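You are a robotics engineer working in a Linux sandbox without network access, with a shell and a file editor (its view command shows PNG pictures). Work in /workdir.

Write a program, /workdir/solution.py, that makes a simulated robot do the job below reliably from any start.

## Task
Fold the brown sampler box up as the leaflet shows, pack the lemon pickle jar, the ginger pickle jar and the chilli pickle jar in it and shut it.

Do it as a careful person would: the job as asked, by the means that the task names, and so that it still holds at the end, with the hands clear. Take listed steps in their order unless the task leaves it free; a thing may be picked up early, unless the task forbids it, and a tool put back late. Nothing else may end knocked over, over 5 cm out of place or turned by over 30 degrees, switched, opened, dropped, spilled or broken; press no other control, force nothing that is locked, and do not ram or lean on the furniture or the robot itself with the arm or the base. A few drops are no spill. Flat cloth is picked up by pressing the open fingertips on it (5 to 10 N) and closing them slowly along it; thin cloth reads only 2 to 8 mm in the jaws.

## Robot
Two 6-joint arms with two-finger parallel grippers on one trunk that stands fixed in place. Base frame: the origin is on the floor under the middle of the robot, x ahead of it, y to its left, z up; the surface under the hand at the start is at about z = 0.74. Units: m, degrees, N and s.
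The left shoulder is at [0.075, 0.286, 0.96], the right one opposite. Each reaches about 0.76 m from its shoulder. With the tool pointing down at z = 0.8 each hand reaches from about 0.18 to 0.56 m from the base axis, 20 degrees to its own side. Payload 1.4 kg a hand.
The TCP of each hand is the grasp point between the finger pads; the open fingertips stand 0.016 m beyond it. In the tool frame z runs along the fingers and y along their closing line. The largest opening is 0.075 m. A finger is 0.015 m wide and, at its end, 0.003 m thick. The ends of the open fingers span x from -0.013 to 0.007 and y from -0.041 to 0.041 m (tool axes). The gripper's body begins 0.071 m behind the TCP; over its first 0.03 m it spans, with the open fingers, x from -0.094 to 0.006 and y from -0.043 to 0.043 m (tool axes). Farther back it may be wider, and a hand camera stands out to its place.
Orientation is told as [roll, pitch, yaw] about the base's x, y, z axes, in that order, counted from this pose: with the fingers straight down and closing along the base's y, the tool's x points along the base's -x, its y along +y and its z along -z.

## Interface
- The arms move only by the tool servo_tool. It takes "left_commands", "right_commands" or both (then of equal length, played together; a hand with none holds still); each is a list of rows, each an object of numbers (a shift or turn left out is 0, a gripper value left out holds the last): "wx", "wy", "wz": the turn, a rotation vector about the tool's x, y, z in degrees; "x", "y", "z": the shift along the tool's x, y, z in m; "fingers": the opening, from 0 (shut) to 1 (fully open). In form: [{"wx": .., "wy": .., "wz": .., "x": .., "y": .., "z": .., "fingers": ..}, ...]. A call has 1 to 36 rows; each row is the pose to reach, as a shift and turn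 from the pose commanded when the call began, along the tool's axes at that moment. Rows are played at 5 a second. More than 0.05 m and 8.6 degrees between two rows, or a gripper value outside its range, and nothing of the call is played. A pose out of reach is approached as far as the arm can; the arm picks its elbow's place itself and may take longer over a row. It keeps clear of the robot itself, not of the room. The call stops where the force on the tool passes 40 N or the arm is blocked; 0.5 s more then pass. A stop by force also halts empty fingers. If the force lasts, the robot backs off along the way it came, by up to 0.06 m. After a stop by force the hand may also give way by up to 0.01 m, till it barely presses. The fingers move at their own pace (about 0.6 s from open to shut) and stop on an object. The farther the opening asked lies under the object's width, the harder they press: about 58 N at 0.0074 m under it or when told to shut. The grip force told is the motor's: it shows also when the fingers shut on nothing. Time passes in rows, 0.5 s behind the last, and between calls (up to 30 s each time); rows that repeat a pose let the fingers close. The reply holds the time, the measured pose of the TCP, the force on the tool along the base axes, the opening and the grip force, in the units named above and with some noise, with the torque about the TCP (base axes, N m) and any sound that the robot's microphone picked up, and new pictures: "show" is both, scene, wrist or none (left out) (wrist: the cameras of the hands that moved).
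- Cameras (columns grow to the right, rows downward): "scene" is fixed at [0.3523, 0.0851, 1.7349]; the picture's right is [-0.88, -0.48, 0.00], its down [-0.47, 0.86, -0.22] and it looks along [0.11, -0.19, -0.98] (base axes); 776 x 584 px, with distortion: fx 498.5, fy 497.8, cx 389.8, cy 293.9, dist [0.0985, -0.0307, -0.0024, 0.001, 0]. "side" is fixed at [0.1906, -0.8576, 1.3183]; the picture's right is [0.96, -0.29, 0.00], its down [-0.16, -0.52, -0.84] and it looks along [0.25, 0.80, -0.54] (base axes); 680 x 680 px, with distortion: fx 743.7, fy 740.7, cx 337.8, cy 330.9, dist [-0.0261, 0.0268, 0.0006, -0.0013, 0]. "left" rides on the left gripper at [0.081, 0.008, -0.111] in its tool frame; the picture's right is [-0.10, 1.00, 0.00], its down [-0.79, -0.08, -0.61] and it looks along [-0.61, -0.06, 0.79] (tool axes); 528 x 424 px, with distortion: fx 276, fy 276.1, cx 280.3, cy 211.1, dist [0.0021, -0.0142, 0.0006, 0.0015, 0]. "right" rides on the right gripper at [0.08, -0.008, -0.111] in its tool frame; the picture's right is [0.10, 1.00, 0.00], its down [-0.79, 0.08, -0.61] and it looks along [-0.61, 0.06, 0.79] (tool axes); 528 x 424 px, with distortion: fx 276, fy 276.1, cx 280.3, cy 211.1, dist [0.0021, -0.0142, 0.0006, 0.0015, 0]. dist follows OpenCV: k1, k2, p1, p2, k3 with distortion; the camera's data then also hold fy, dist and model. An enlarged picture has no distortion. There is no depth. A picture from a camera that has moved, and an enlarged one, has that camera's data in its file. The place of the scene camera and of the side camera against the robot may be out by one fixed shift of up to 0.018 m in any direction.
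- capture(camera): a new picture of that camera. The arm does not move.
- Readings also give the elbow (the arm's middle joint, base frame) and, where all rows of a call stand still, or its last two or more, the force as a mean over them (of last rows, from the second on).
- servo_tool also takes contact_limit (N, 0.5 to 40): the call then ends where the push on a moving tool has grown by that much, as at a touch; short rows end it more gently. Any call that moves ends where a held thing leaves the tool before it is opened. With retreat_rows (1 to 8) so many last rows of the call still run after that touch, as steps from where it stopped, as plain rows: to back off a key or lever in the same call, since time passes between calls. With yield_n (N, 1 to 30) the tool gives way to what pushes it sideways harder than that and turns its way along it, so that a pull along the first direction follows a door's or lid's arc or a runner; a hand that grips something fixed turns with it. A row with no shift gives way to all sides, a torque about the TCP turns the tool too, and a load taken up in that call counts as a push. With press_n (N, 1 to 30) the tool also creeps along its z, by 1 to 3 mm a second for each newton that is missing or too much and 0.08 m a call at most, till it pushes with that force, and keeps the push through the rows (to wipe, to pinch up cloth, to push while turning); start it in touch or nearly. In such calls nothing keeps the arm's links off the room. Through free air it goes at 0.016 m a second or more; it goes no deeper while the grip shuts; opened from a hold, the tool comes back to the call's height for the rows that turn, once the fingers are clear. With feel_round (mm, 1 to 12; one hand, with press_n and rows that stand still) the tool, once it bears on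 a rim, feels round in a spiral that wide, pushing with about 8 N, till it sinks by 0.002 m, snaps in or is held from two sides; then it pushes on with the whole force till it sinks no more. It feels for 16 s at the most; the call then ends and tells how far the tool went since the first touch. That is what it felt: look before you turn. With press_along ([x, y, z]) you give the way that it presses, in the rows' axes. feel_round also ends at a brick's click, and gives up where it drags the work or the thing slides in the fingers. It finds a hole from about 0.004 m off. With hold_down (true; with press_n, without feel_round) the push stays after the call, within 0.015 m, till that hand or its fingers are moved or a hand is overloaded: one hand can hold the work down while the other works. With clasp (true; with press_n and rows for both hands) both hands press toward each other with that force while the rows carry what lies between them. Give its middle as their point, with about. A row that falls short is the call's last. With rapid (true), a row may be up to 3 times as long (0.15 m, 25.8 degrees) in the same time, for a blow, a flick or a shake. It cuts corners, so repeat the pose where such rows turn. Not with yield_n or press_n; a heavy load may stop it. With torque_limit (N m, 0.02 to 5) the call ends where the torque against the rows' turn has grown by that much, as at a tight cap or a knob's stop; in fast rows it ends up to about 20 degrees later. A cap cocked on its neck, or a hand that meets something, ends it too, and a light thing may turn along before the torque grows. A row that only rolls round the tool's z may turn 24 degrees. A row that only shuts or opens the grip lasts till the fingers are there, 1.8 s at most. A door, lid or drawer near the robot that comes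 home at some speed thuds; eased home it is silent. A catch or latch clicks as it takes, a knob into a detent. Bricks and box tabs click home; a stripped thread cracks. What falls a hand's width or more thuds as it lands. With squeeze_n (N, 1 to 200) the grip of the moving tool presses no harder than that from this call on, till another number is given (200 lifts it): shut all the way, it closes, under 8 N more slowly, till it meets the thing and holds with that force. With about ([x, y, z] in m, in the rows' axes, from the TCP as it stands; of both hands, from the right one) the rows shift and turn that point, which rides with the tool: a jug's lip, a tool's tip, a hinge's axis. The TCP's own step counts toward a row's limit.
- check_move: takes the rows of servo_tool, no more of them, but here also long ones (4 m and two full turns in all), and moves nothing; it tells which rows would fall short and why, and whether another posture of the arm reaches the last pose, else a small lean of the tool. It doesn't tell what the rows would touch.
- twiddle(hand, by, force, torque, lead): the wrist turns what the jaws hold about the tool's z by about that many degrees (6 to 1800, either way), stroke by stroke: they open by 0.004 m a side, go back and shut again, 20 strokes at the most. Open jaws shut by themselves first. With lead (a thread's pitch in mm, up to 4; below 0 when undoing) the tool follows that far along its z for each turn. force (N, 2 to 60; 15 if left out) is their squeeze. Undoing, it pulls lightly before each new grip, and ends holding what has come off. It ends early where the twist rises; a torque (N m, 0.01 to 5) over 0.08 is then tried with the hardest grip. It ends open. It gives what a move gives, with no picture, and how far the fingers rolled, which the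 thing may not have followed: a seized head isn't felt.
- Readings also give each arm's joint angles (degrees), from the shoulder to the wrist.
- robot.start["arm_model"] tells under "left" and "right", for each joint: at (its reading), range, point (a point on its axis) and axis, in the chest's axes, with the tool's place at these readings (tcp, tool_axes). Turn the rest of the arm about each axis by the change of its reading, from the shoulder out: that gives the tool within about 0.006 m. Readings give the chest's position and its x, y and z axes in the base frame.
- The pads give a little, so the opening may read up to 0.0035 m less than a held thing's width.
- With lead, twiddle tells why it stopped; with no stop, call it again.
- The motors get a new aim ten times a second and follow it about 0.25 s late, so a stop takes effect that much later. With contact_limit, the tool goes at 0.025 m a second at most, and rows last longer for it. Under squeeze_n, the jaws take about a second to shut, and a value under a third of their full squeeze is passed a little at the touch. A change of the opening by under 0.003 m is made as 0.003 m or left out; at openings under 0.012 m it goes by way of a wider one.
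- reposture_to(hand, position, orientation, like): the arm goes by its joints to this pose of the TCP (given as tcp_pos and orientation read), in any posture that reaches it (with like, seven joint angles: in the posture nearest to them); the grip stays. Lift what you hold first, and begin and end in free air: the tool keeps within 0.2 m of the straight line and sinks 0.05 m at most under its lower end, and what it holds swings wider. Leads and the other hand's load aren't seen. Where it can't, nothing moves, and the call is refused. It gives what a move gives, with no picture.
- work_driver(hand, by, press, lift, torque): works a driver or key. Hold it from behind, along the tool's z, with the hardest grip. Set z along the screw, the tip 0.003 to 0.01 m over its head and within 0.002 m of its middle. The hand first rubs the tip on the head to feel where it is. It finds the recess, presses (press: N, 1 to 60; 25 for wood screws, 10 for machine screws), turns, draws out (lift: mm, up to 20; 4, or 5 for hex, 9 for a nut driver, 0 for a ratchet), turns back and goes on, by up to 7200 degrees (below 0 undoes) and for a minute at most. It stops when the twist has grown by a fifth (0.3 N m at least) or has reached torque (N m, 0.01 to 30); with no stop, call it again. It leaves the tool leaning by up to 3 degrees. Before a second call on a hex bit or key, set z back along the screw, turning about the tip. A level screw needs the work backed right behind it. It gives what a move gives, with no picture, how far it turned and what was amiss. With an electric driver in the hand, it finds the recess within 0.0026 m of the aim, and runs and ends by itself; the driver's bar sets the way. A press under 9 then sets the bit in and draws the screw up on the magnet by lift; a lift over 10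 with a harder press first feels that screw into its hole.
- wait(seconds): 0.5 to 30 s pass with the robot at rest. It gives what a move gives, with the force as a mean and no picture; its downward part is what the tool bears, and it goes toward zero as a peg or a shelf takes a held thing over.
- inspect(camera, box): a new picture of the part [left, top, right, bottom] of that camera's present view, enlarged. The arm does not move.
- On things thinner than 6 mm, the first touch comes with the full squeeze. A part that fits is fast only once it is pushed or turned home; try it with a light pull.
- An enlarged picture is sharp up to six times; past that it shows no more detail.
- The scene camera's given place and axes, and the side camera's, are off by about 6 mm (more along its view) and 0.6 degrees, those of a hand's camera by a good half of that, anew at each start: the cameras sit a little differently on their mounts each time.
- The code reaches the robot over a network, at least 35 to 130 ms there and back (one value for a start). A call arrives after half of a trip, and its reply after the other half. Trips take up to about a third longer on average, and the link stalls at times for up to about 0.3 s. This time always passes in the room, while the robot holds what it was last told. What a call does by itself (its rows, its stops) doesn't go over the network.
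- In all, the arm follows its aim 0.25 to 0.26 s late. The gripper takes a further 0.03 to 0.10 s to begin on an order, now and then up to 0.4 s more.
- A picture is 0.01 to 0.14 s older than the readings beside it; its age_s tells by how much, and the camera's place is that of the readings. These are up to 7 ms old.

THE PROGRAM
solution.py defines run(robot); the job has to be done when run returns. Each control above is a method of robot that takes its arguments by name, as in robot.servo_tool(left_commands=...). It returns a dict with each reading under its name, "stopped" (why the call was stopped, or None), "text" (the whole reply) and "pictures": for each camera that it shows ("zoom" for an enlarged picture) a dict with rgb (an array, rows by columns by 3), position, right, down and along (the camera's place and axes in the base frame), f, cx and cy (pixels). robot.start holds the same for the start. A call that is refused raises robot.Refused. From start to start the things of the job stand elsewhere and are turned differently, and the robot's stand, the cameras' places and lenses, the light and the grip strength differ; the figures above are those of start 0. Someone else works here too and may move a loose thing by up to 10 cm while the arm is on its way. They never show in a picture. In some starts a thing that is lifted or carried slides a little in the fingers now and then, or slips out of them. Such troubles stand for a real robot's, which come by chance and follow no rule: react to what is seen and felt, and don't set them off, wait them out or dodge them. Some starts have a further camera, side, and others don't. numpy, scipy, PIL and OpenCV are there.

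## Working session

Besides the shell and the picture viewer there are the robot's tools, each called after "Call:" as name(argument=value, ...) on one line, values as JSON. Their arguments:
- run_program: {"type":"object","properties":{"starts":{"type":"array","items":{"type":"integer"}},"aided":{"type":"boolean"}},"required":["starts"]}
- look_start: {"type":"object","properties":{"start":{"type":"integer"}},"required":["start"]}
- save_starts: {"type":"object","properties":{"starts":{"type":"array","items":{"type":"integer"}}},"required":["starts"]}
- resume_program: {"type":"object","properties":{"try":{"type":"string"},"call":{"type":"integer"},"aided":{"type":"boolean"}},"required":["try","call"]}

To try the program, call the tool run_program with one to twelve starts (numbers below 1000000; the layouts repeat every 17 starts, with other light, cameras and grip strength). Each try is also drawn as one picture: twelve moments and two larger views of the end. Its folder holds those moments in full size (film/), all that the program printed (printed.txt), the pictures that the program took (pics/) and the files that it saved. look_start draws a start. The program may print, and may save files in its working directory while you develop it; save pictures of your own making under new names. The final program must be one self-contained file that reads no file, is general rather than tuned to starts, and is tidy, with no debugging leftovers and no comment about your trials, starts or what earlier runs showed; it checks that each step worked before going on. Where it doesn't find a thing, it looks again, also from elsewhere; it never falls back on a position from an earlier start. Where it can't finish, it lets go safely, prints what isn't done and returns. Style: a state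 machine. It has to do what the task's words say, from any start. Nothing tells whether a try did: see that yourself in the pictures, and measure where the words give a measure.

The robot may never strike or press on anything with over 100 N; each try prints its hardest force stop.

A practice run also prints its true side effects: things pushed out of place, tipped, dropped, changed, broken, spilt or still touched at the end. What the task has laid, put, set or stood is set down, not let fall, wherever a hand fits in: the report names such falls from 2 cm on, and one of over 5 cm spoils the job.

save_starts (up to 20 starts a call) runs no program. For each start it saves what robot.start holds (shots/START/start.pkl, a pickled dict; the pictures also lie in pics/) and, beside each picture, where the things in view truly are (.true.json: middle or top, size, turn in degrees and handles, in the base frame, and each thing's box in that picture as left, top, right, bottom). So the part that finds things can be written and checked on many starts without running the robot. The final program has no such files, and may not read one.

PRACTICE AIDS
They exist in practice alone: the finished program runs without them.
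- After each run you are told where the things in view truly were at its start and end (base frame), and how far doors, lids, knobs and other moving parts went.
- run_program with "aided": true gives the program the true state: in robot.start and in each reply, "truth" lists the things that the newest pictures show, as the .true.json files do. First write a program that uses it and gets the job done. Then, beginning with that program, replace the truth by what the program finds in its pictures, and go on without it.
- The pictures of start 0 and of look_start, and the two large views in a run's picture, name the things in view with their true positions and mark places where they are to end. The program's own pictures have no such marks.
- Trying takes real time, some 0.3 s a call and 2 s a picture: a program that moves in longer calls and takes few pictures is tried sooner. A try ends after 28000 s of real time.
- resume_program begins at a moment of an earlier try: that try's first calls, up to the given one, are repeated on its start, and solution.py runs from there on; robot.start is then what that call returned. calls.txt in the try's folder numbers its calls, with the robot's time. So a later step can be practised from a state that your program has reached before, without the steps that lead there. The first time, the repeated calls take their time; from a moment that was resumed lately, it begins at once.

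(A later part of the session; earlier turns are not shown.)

View /workdir/v/a.png

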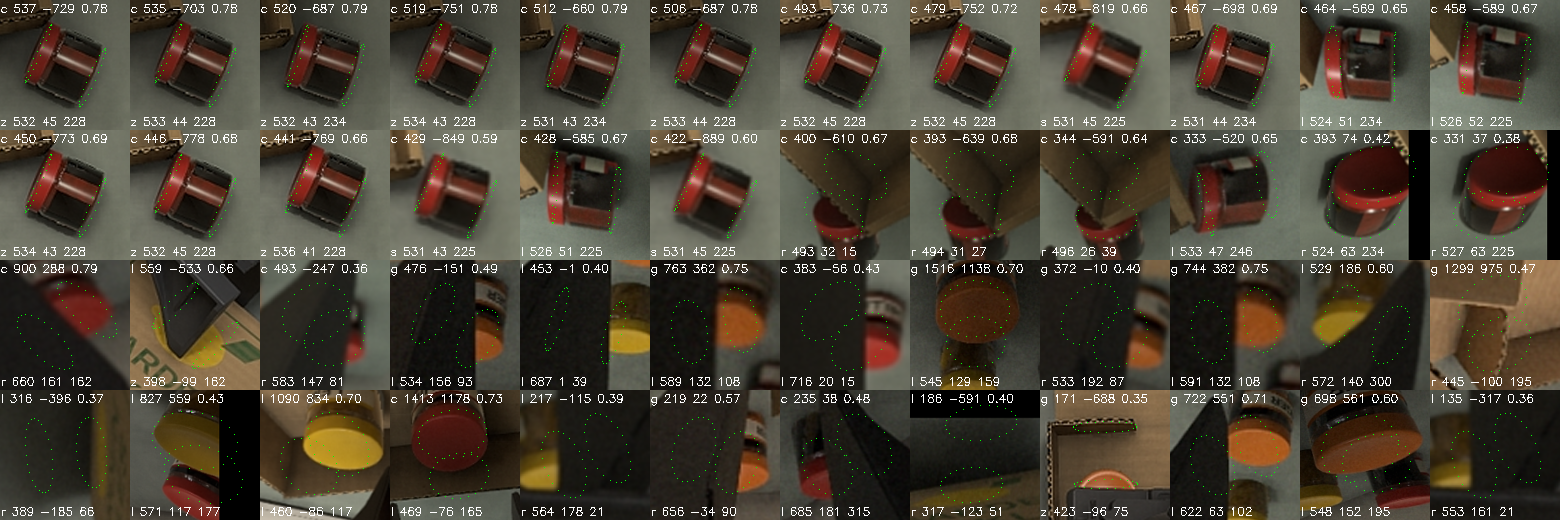

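```bash
cd /workdir; cat mk.sh; wc -l src/*
```

```text
#!/bin/bash
# mk.sh [dev settings] ; "final" builds without the harness
cd /workdir; python3 - "$1" <<'P'
import sys,glob
parts=[open(f).read().strip('\n') for f in sorted(glob.glob('src/m[0-9]*.py'))]
s='\n\n\n'.join(parts[:-1])+'\n\n'+parts[-1]+'\n'
if sys.argv[1]!='final': s+=open('src/dev.py').read()+sys.argv[1]+'\n'
open('solution.py','w').write(s); compile(s,'solution.py','exec')
P
   138 src/dev.py
    29 src/dry.py
   184 src/m0_geo.py
   121 src/m1_box.py
   348 src/m2_see.py
   443 src/m3_rig.py
   389 src/m4_hands.py
   605 src/m5_job.py
    81 src/m6_run.py
  2338 total
```

```bash
cd /workdir; cat src/m2_see.py
```

```text
# ---------------------------------------------------------------- seeing

# The colours of the jars' lids: redness, yellowness and hue, and the least chroma and redness, as in shadow.
LIDS = {'lemon': (0.22, 1.3, 0.75, 30, -0.3), 'ginger': (0.59, 0.82, 0.38, 35, 0.35), 'chilli': (1.05, 0.18, 0.05, 22, 0.45)}
LID_HEIGHT = TABLE + 0.0365
CLEAR_LID = 4
LEAFLET, LEAFLET_LEAN = np.array([428, 303]), 31


class Picture:
    """An undistorted picture with its camera data and the colour features that tell card from the rest."""

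    def __init__(self, data):
        rgb = data['rgb']
        self.f, self.centre = data['f'], np.array([data['cx'], data['cy']])
        if 'dist' in data:
            K = np.array([[self.f, 0, data['cx']], [0, data.get('fy', self.f), data['cy']], [0, 0, 1]])
            plain = K.copy()
            plain[1, 1] = self.f
            rgb = cv2.undistort(np.maximum(rgb, 1), K, np.array(data['dist'], float), None, plain)
        self.rgb = rgb
        self.position = np.array(data['position'], float)
        u, _, v = np.linalg.svd(np.stack([data['right'], data['down'], data['along']], 1))
        self.axes = u @ v
        r, g, b = np.log(cv2.GaussianBlur(rgb.astype(np.float32), (0, 0), 0.7) + 6).transpose(2, 0, 1)
        self.warmth, self.redness, self.light = g - b + 0.3 * (r - g), r - g, (r + g) / 2
        self.hidden = cv2.dilate((rgb.max(2) == 0).astype(np.float32), np.ones((5, 5)))

    def pixels(self, X):
        return X[..., :2] / np.maximum(X[..., 2:], 1e-3) * self.f + self.centre

    def hide(self, corners, margin):
        """Leaves out the part of the picture that a convex body covers; its corners are in the camera's axes."""
        a, b = corners[corners[:, 2] > 0.02][:, None], corners[corners[:, 2] <= 0.02][None]
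        if len(a):
            cut = a + (b - a) * (a[..., 2:] - 0.02) / (a[..., 2:] - b[..., 2:])
            uv = self.pixels(np.vstack([a[:, 0], cut.reshape(-1, 3)]))
            hull = cv2.convexHull(np.round(np.clip(uv, -9000, 9000)).astype(np.int32))
            cv2.fillConvexPoly(self.hidden, hull, 1)
            cv2.polylines(self.hidden, [hull], True, 1, 2 * margin + 1)

    def hide_balls(self, centres, radii):
        for X, r in zip(centres, radii):
            if X[2] > r:
                size = r * self.f * np.linalg.norm(X) / X[2] ** 2
                cv2.circle(self.hidden, tuple(np.round(self.pixels(X)).astype(int).tolist()), int(size) + 1, 1, -1)

    def lid_colour(self, jar):
        """How like the colour of this jar's lid each pixel is. Gloss pales a lid, but leaves its hue."""
        redness, yellowness, true_hue, chroma, palest = LIDS[jar]
        r, g, b = cv2.GaussianBlur(self.rgb.astype(np.float32), (0, 0), 0.7).transpose(2, 0, 1)
        hue = (g - b) / np.maximum(r - b, 1)
        away = np.hypot(self.redness - redness, self.warmth - 0.3 * self.redness - yellowness)
        like = ramp(away, 0.55, 0.35) * ramp(r - b, chroma, 1.33 * chroma) * ramp(np.abs(hue - true_hue), 0.19, 0.14) * (self.redness > palest)
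        like *= ramp(self.light - cv2.dilate(self.light * (like > 0.5), np.ones((31, 31))), -0.65, -0.45)
        share = cv2.blur(like, (51, 51)) + 1e-4
        lid_hue, lid_chroma, lid_light = (cv2.blur(layer * like, (51, 51)) / share for layer in (hue, r - b, self.light))
        gloss = ramp(np.abs(hue - lid_hue), 0.14, 0.09) * ramp((r - b) / (lid_chroma + 1), 0.35, 0.5) * ramp(self.light - lid_light, 0, 0.1)
        return np.maximum(like, gloss * ramp(share, 0.01, 0.03))

    def sample(self, layer, uv, outside=0):
        uv = uv.astype(np.float32)
        return cv2.remap(layer, uv[..., 0], uv[..., 1], cv2.INTER_LINEAR, None, cv2.BORDER_CONSTANT, outside)

    def cuts(self, uv, normal, reach):
        """Warmth, light and cover along the normals through these points."""
        grid = uv[:, None] + np.arange(-reach - 4, reach + 5)[None, :, None] * normal[:, None]
        along = (normal[:, ::-1] * [1, -1])[:, None]
        warmth, light = (np.mean([self.sample(layer, grid + k * along) for k in (-3, -1.5, 0, 1.5, 3)], 0)
                         for layer in (self.warmth, self.light))
        return warmth, light, np.maximum(self.sample(self.hidden, grid + 2 * along, 1), self.sample(self.hidden, grid - 2 * along, 1))


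def at(cut, k):
    return cut[:, 4 + k:cut.shape[1] - 4 + k]


def drop(cut):
    return (at(cut, -1) + at(cut, -2) - at(cut, 1) - at(cut, 2)) / 2


def ramp(x, low, high):
    return np.clip((x - low) / (high - low), 0, 1)


def thinned(strength):
    peak = cv2.dilate(strength.astype(np.float32), np.ones((1, 5)))
    return strength ** 4 / np.maximum(peak, 1e-3) ** 3 / np.maximum(peak, 1) / 2


def card_edges(picture, uv, normal, tags, reach):
    """How much each offset along the normals looks like an edge of card, and which points are in sight."""
    warmth, light, hidden = picture.cuts(uv, normal, reach)
    inside = warmth[:, :reach + 2][hidden[:, :reach + 2] < 0.1]
    warmth = warmth - (np.percentile(inside, 65) if len(inside) else 0)
    card = ramp(np.abs(at(warmth, -3) + at(warmth, -4)) / 2, 0.2, 0.11)
    rim = np.maximum(drop(warmth) - 0.03, 0) / 0.1 + ramp(drop(light), 0.15, 0.6) * 0.6
    rim *= 0.3 + 0.7 * np.maximum(ramp(np.minimum(at(warmth, 3), at(warmth, 4)), -0.06, -0.14), ramp(at(light, -3) - at(light, 3), 0.5, 0.8))
    shade = np.abs(drop(light) - (at(light, -4) - at(light, -2) + at(light, 2) - at(light, 4)) * 0.4)
    seen = np.maximum(at(hidden, -3), at(hidden, 3)) < 0.1
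    return thinned(np.where(tags[:, 1:], np.maximum(shade - 0.03, 0) / 0.15, rim) * card * seen), seen[:, reach]


def align(edges, A, start, scatter, weight):
    """The whitened state z that best lays the points on their edges, when they move by A @ z pixels."""
    reach = edges.shape[1] // 2
    t, rows = np.arange(-reach, reach + 1), np.arange(len(A))
    Z = np.vstack([start, start + np.random.default_rng(0).normal(size=(1500, len(start))) * scatter])

    def blurred(table, sigma):
        return table @ np.exp(-0.5 * ((t[:, None] - t[None]) / sigma) ** 2)

    def look_up(table, Z):
        k = np.clip((Z - start) @ A.T + reach, 0, 2 * reach - 1e-3)
        i = k.astype(int)
        return table[rows, i] * (1 - k + i) + table[rows, i + 1] * (k - i)

    def cost(mass, Z):
        return 0.5 * (Z ** 2).sum(1) - 2 * np.log(1 + np.minimum(look_up(mass, Z), 1.5) / 0.25) @ weight

    sigmas = [s for s in (7, 5, 3.5, 2.5) if s < reach / 3] + [1.8, 1.3, 1.3]
    for keep, sigma in zip([40, 40, 20, 20, 10, 10, 10], sigmas):
        mass, moment = blurred(edges, sigma), blurred(edges * t, sigma)
        Z = Z[np.argsort(cost(mass, Z))[:keep if scatter else 1]]
        for _ in range(3):
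            m = look_up(mass, Z)
            w = 4 * weight * m / (m + 0.25) / sigma ** 2
            target = look_up(moment, Z) / (m + 1e-6) + A @ start
            H = (A.T * w[:, None]) @ A + np.eye(len(start))
            Z = np.linalg.solve(H, ((w * target) @ A)[..., None])[..., 0]
    best = np.argmin(cost(mass, Z))
    return Z[best], H[best], np.minimum(look_up(mass, Z)[best] * 1.5, 1)


def fit_outline(picture, x0, P, outline, score, guess=None):
    """Updates the state (x0, P) so that a model's outline lies on the picture's edges.

    outline(x) gives a function from the state to points in the camera's axes, the ways along and
    across the edge at each point, their weights and their tags; score rates offsets across the edges."""
    values, vectors = np.linalg.eigh(P)
    L = vectors[:, values > 1e-13] * np.sqrt(values[values > 1e-13])
    z = np.zeros(L.shape[1]) if guess is None else np.linalg.lstsq(L, guess - x0, rcond=None)[0]
    for limit, scatter in ((48, 1.0), (20, 0.3), (7, 0.0)):
        x = x0 + L @ z
        points, along, across, weight, tags = outline(x)
        X = points(x)
        uv = picture.pixels(X)
        keep = (X[:, 2] > 0.03) & (uv > 0).all(1) & (uv < picture.rgb.shape[1::-1]).all(1)
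        if keep.sum() < 12:
            return None
        uv, tags = uv[keep], tags[keep]
        along, across = (picture.pixels(X + d / 1000)[keep] - uv for d in (along, across))
        normal = unit(along)[:, ::-1] * [1, -1]
        normal *= np.sign((normal * across).sum(1) + 1e-9)[:, None]
        moved = np.array([picture.pixels(points(x + d)[keep]) - uv for d in np.eye(len(x)) * 1e-5])
        A = (moved * normal).sum(2).T / 1e-5 @ L
        reach = int(np.clip(3 * np.percentile(np.linalg.norm(A, axis=1), 95) + 4, 7, limit))
        edges, seen = score(picture, uv, normal, tags, reach)
        weight = weight[keep] * np.minimum(1, np.linalg.norm(along, axis=1) * 0.8)
        z, H, support = align(edges, A, z, scatter, weight)
    return dict(x=x0 + L @ z, P=L @ np.linalg.inv(H) @ L.T, surprise=z @ z,
                tags=tags[seen], support=support[seen], weight=weight[seen], uv=uv[seen])


def hand_pieces(opening):
    """Corners of the two fingers and the body, in the tool's axes, from the point between the fingertips."""
    finger = np.array([(7, 0, 1), (-14, 0, 1), (7, 4, 1), (7, 25, -58), (7, 27, -78), (7, 0, -88), (-84, 0, -78), (-84, 14, -88)])
    finger = finger + [0, opening / 2, 0]
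    body = np.array(list(itertools.product((-94, 14), (-60, 60), (-80, -200))))
    return finger / 1000, finger * [1, -1, 1] / 1000, body / 1000


def finger_outline():
    """Points on the outline of the open fingers as their own camera sees it, with the ways along and across."""
    corners = np.array([(5, 58, -51), (5, 51.6, -36), (5, 45.8, -21), (7, 40.5, 0),
                        (7, 39.2, 0), (-14.4, 39.2, -3), (-24.3, 39.2, -16), (-38.1, 39.2, -38)])
    ways = [(0, 1, 0)] * 3 + [(0, 0, 1)] + [(0, -1, 0)] * 3
    rows = np.array([(a + (b - a) * (k + 0.5) / n, unit(b - a), way)
                     for a, b, n, way in zip(corners, corners[1:], (5, 5, 7, 1, 0, 6, 6), ways) for k in range(n)])
    return np.vstack([rows, rows * [1, -1, 1]]).transpose(1, 0, 2)


def finger_edges(picture, uv, normal, tags, reach):
    light = picture.cuts(uv, normal, reach)[1]
    return thinned(np.maximum(-drop(light) - 0.05, 0) / 0.25 * ramp(at(light, -3), 4.5, 4.1)), np.ones(len(uv), bool)


def fit_mount(picture, position, axes):
    """The camera's true place and axes on its hand, from where its picture shows the open fingers."""
    X, along, across = finger_outline()

    def outline(_):
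        return (lambda x: (X / 1000 - position - x[:3]) @ turn(x[3:]) @ axes,
                along @ axes, across @ axes, np.full(len(X), 0.5), np.arange(len(X)))

    fit = fit_outline(picture, np.zeros(6), np.diag([0.003] * 3 + [0.3 * RAD] * 3) ** 2, outline, finger_edges)
    return position + fit['x'][:3], turn(fit['x'][3:]) @ axes, fit['support'].mean()


def box_outline(edges, place):
    """The outline function of the box, where place(x) gives its crease angles and its pose in the camera."""
    def outline(x):
        angles, R, t = place(x)
        panel, flat, along, across, backed = edges.visible(angles, -R.T @ t * 1000)

        def points(x):
            angles, R, t = place(x)
            Rs, ts = unfold(angles)
            return (np.einsum('nij,nj->ni', Rs[panel], flat) + ts[panel]) @ R.T / 1000 + t

        return points, along @ R.T, across @ R.T, np.where(backed, 0.08, 0.2), np.stack([panel, backed], 1)
    return outline


def lid_rim(*heights):
    return np.array([(22 * cs(a)[0], 22 * cs(a)[1], z) for a in range(0, 360, 15) for z in heights]) / 1000


def lid_patches(picture, eye, colour, height):
    """The patches of a lid's colour on the table: each one's hull, the share of that which it fills, and its place at this height."""
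    mask = cv2.morphologyEx((colour > 0.5).astype(np.uint8), cv2.MORPH_CLOSE, np.ones((3, 3)))
    for contour in cv2.findContours(mask, cv2.RETR_EXTERNAL, cv2.CHAIN_APPROX_NONE)[0]:
        hull = cv2.convexHull(contour).astype(np.float32)
        m = cv2.moments(hull)
        if m['m00'] >= 40:
            ray = eye.axes @ np.r_[(np.array([m['m10'], m['m01']]) / m['m00'] - picture.centre) / picture.f, 1]
            place = eye.origin + ray * (height - eye.origin[2]) / min(ray[2], -0.05)
            if place[0] - place[1] > 0.15 and np.linalg.norm(place[:2] - (0.5, 0)) < 0.45:
                yield hull, cv2.contourArea(contour) / m['m00'], place


def spot_lid(picture, eye, jar):
    """The middle of a standing jar's lid and how uncertain that is in millimetres, or None. eye is the camera's frame."""
    best = 0.5, None
    for hull, filled, place in lid_patches(picture, eye, picture.lid_colour(jar), LID_HEIGHT):
        model = cv2.convexHull(picture.pixels(eye.local(place + lid_rim(-3.5, 3.5)) / 1000).astype(np.float32))
        common = cv2.intersectConvexConvex(hull, model)[0]
        fit = common / (cv2.contourArea(hull) + cv2.contourArea(model) - common) * filled ** 0.5
        if fit > best[0]:
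            best = fit, (place, hull[:, 0])
    if best[1] is None:
        return None
    place, doubt = fit_rim(picture, eye, *best[1])
    return place, doubt + 12 * max(0.72 - best[0], 0)


def jar_skin():
    """Points on a jar, from the middle of its lid, and their normals times the areas that they stand for, in millimetres."""
    ring = np.array([(*cs(a), 0) for a in range(0, 360, 15)])
    parts = [(ring * 22 + UP * z, ring * 5.8 * width) for z, width in ((2, 3.5), (-2, 3.5), (-9, 11), (-20, 11), (-31, 11))]
    parts += [(ring * r + UP * z, ring * 0 + UP * np.sign(z) * 1.9 * r) for r in (4, 11, 18) for z in (3.5, -36.5)]
    return map(np.vstack, zip(*parts))


def spot_fallen(picture, eye, jar):
    """The middle of a jar and the azimuth that its lid faces, if it looks more like lying on its side than like standing."""
    def fitted(places, R, step):
        lids = places + np.array(list(itertools.product(range(-4, 5), range(-4, 5), [0]))) * step / 1000
        area = np.maximum(normals @ R.T @ unit(eye.origin - places), 0)
        uv = picture.pixels(eye.local(lids[:, None] + points @ R.T / 1000) / 1000)
        like = np.where(on_lid, picture.sample(colour, uv), picture.sample(dark, uv))
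        scores = np.where(on_lid, 2 * like - 1, 0.5 * like - 0.2) * (1 - picture.sample(picture.hidden, uv, 1)) @ area
        k = np.argmax(scores)
        return scores[k], min(np.average(like[k], weights=area * part) for part in (on_lid, ~on_lid)), *lids[k]

    def lying_fit(place, azimuth, step):
        return *fitted(np.r_[place[:2], TABLE + 0.022], rot(UP, azimuth) @ rot(ALONG, 90), step), azimuth

    (points, normals), colour = jar_skin(), picture.lid_colour(jar)
    on_lid, dark = points[:, 2] > -4, ramp(cv2.blur(picture.light, (101, 101)) - picture.light, 0.1, 0.45)
    upright = max((fitted(place, np.eye(3), 4)[0] for _, _, place in lid_patches(picture, eye, colour, LID_HEIGHT)), default=0)
    fits = [lying_fit(place, azimuth, 3) for _, _, place in lid_patches(picture, eye, colour, TABLE + 0.03) for azimuth in range(0, 360, 12)]
    if fits:
        *_, x, y, _, rough = max(fits)
        score, likeness, x, y, _, azimuth = max(lying_fit(np.array([x, y]), rough + turned, 1) for turned in range(-9, 10, 3))
        if DEBUG: return score, upright, likeness, np.array([x, y, TABLE]) - rot(UP, azimuth)[:, 0] * 0.0165, azimuth
        if score > max(upright, 0) + 120 and likeness > 0.45:
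            return np.array([x, y, TABLE]) - rot(UP, azimuth)[:, 0] * 0.0165, azimuth
    return None


def fit_rim(picture, eye, place, patch):
    """Lays a lid's upper rim on the outline of its patch of colour, on the side away from the jar's label."""
    def pixels(X):
        return picture.pixels(eye.local(X) / 1000)

    def misses(place):
        gaps = (pixels(place + lid_rim(3)) @ normals).max(0) - (patch @ normals).max(0) - 0.5
        return np.r_[gaps * eye.local(place)[2] / picture.f, (place[2] - LID_HEIGHT) * 250]

    normals = np.array([cs(bearing(pixels(place + UP * 0.01) - pixels(place)) + a) for a in range(-90, 91, 15)]).T
    for _ in range(3):
        slopes = np.array([misses(place + step) - misses(place) for step in np.eye(3) / 1000]).T
        place = place - np.linalg.lstsq(slopes, misses(place), rcond=None)[0] / 1000
    ray = place - eye.origin
    return eye.origin + ray * (LID_HEIGHT - eye.origin[2]) / min(ray[2], -0.01), 1 + 2 * np.sqrt(np.mean(misses(place) ** 2))


def spot_box(picture, eye, surface, centre, headings):
    """The likeliest places and headings of a box with these surface points, by its brown shape in a picture."""
    cell = 0.005
    ticks = np.arange(-120, 121) * cell
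    grid = np.stack(np.meshgrid(centre[0] + ticks, centre[1] + ticks, TABLE), -1)[:, :, 0]
    uv = picture.pixels(eye.local(grid) / 1000)
    seen = 1 - picture.sample(picture.hidden, uv, 1)
    warmth, redness, light = (picture.sample(layer, uv) for layer in (picture.warmth, picture.redness, picture.light))
    near = (seen > 0.5) & (np.linalg.norm(grid[..., :2] - centre[:2], axis=2) < 0.3)
    table, bright = np.percentile(warmth[near], 15), np.percentile(light[near], 60)
    card = ramp(warmth - table, 0.17, 0.27) * ramp(redness, 0.5, 0.4) * ramp(light - bright, -1.0, -0.7)
    found = []
    for heading in headings:
        X = lying(*centre[:2], heading).point(surface)
        X = eye.origin + (X - eye.origin) * (TABLE - eye.origin[2]) / (X[:, 2:] - eye.origin[2])
        ij = np.clip(np.round((X[:, :2] - centre[:2]) / cell).astype(int) + 80, 0, 160)
        shape = np.zeros((161, 161), np.uint8)
        shape[ij[:, 1], ij[:, 0]] = 1
        shape = cv2.morphologyEx(shape, cv2.MORPH_CLOSE, np.ones((3, 3)))
        template = 2.0 * shape - cv2.dilate(shape, np.ones((11, 11)))
        score = cv2.filter2D((2 * card - 1) * seen, -1, template, borderType=cv2.BORDER_CONSTANT) * (near | (seen <= 0.5))
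        best = np.unravel_index(np.argmax(score), score.shape)
        found.append((score[best], *grid[best][:2], heading))
    return [place[1:] for place in sorted(found, reverse=True)[:4]]


def standing(x, y, azimuth):
    """The frame of the leaflet with the middle of its foot here: across it, up along it, and out of its face."""
    return Frame(np.array([x, y, TABLE]), rot(UP, azimuth - 90) @ rot([1, 0, 0], 90 - LEAFLET_LEAN))


def spot_leaflet(sights):
    """Where the leaflet stands, by how much whiter the pictures are inside its rim than outside, or None."""
    def contrast(feet, azimuth, inset):
        board, score = standing(0, 0, azimuth), 0
        rims = [board.point(border * (*(LEAFLET + 2 * grown), 0) + (0, LEAFLET[1] / 2, 0)) + feet[:, None] for grown in (-inset, inset)]
        for (picture, eye), white in zip(sights, whiteness):
            inner, outer = (picture.pixels(eye.local(rim) / 1000) for rim in rims)
            seen = picture.sample(picture.hidden, inner, 1) + picture.sample(picture.hidden, outer, 1) < 0.1
            score += (np.clip(picture.sample(white, inner) - picture.sample(white, outer), -0.3, 0.35) * seen).mean(1)
        return score.max(), *feet[score.argmax(), :2], azimuth

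    whiteness = [np.log(cv2.GaussianBlur(picture.rgb.min(2).astype(np.float32), (0, 0), 1) + 6) for picture, _ in sights]
    border = np.array([point for a in np.linspace(-0.47, 0.47, 9) for b in (-0.5, 0.5) for point in ((a, b, 0), (b, a, 0))])
    best = 0, 0.55, -0.35, -45
    for step, count, inset in ((12, 22, 11), (3, 6, 6)):
        offsets, turns = np.arange(-count, count + 1) * step / 1000, np.arange(-count // 2, count // 2 + 1) * step / 3
        feet = np.array(list(itertools.product(best[1] + offsets, best[2] + offsets, [0])))
        best = max(contrast(feet, best[3] + turned, inset) for turned in turns)
    return best[1:] if best[0] > 0.2 else None
```

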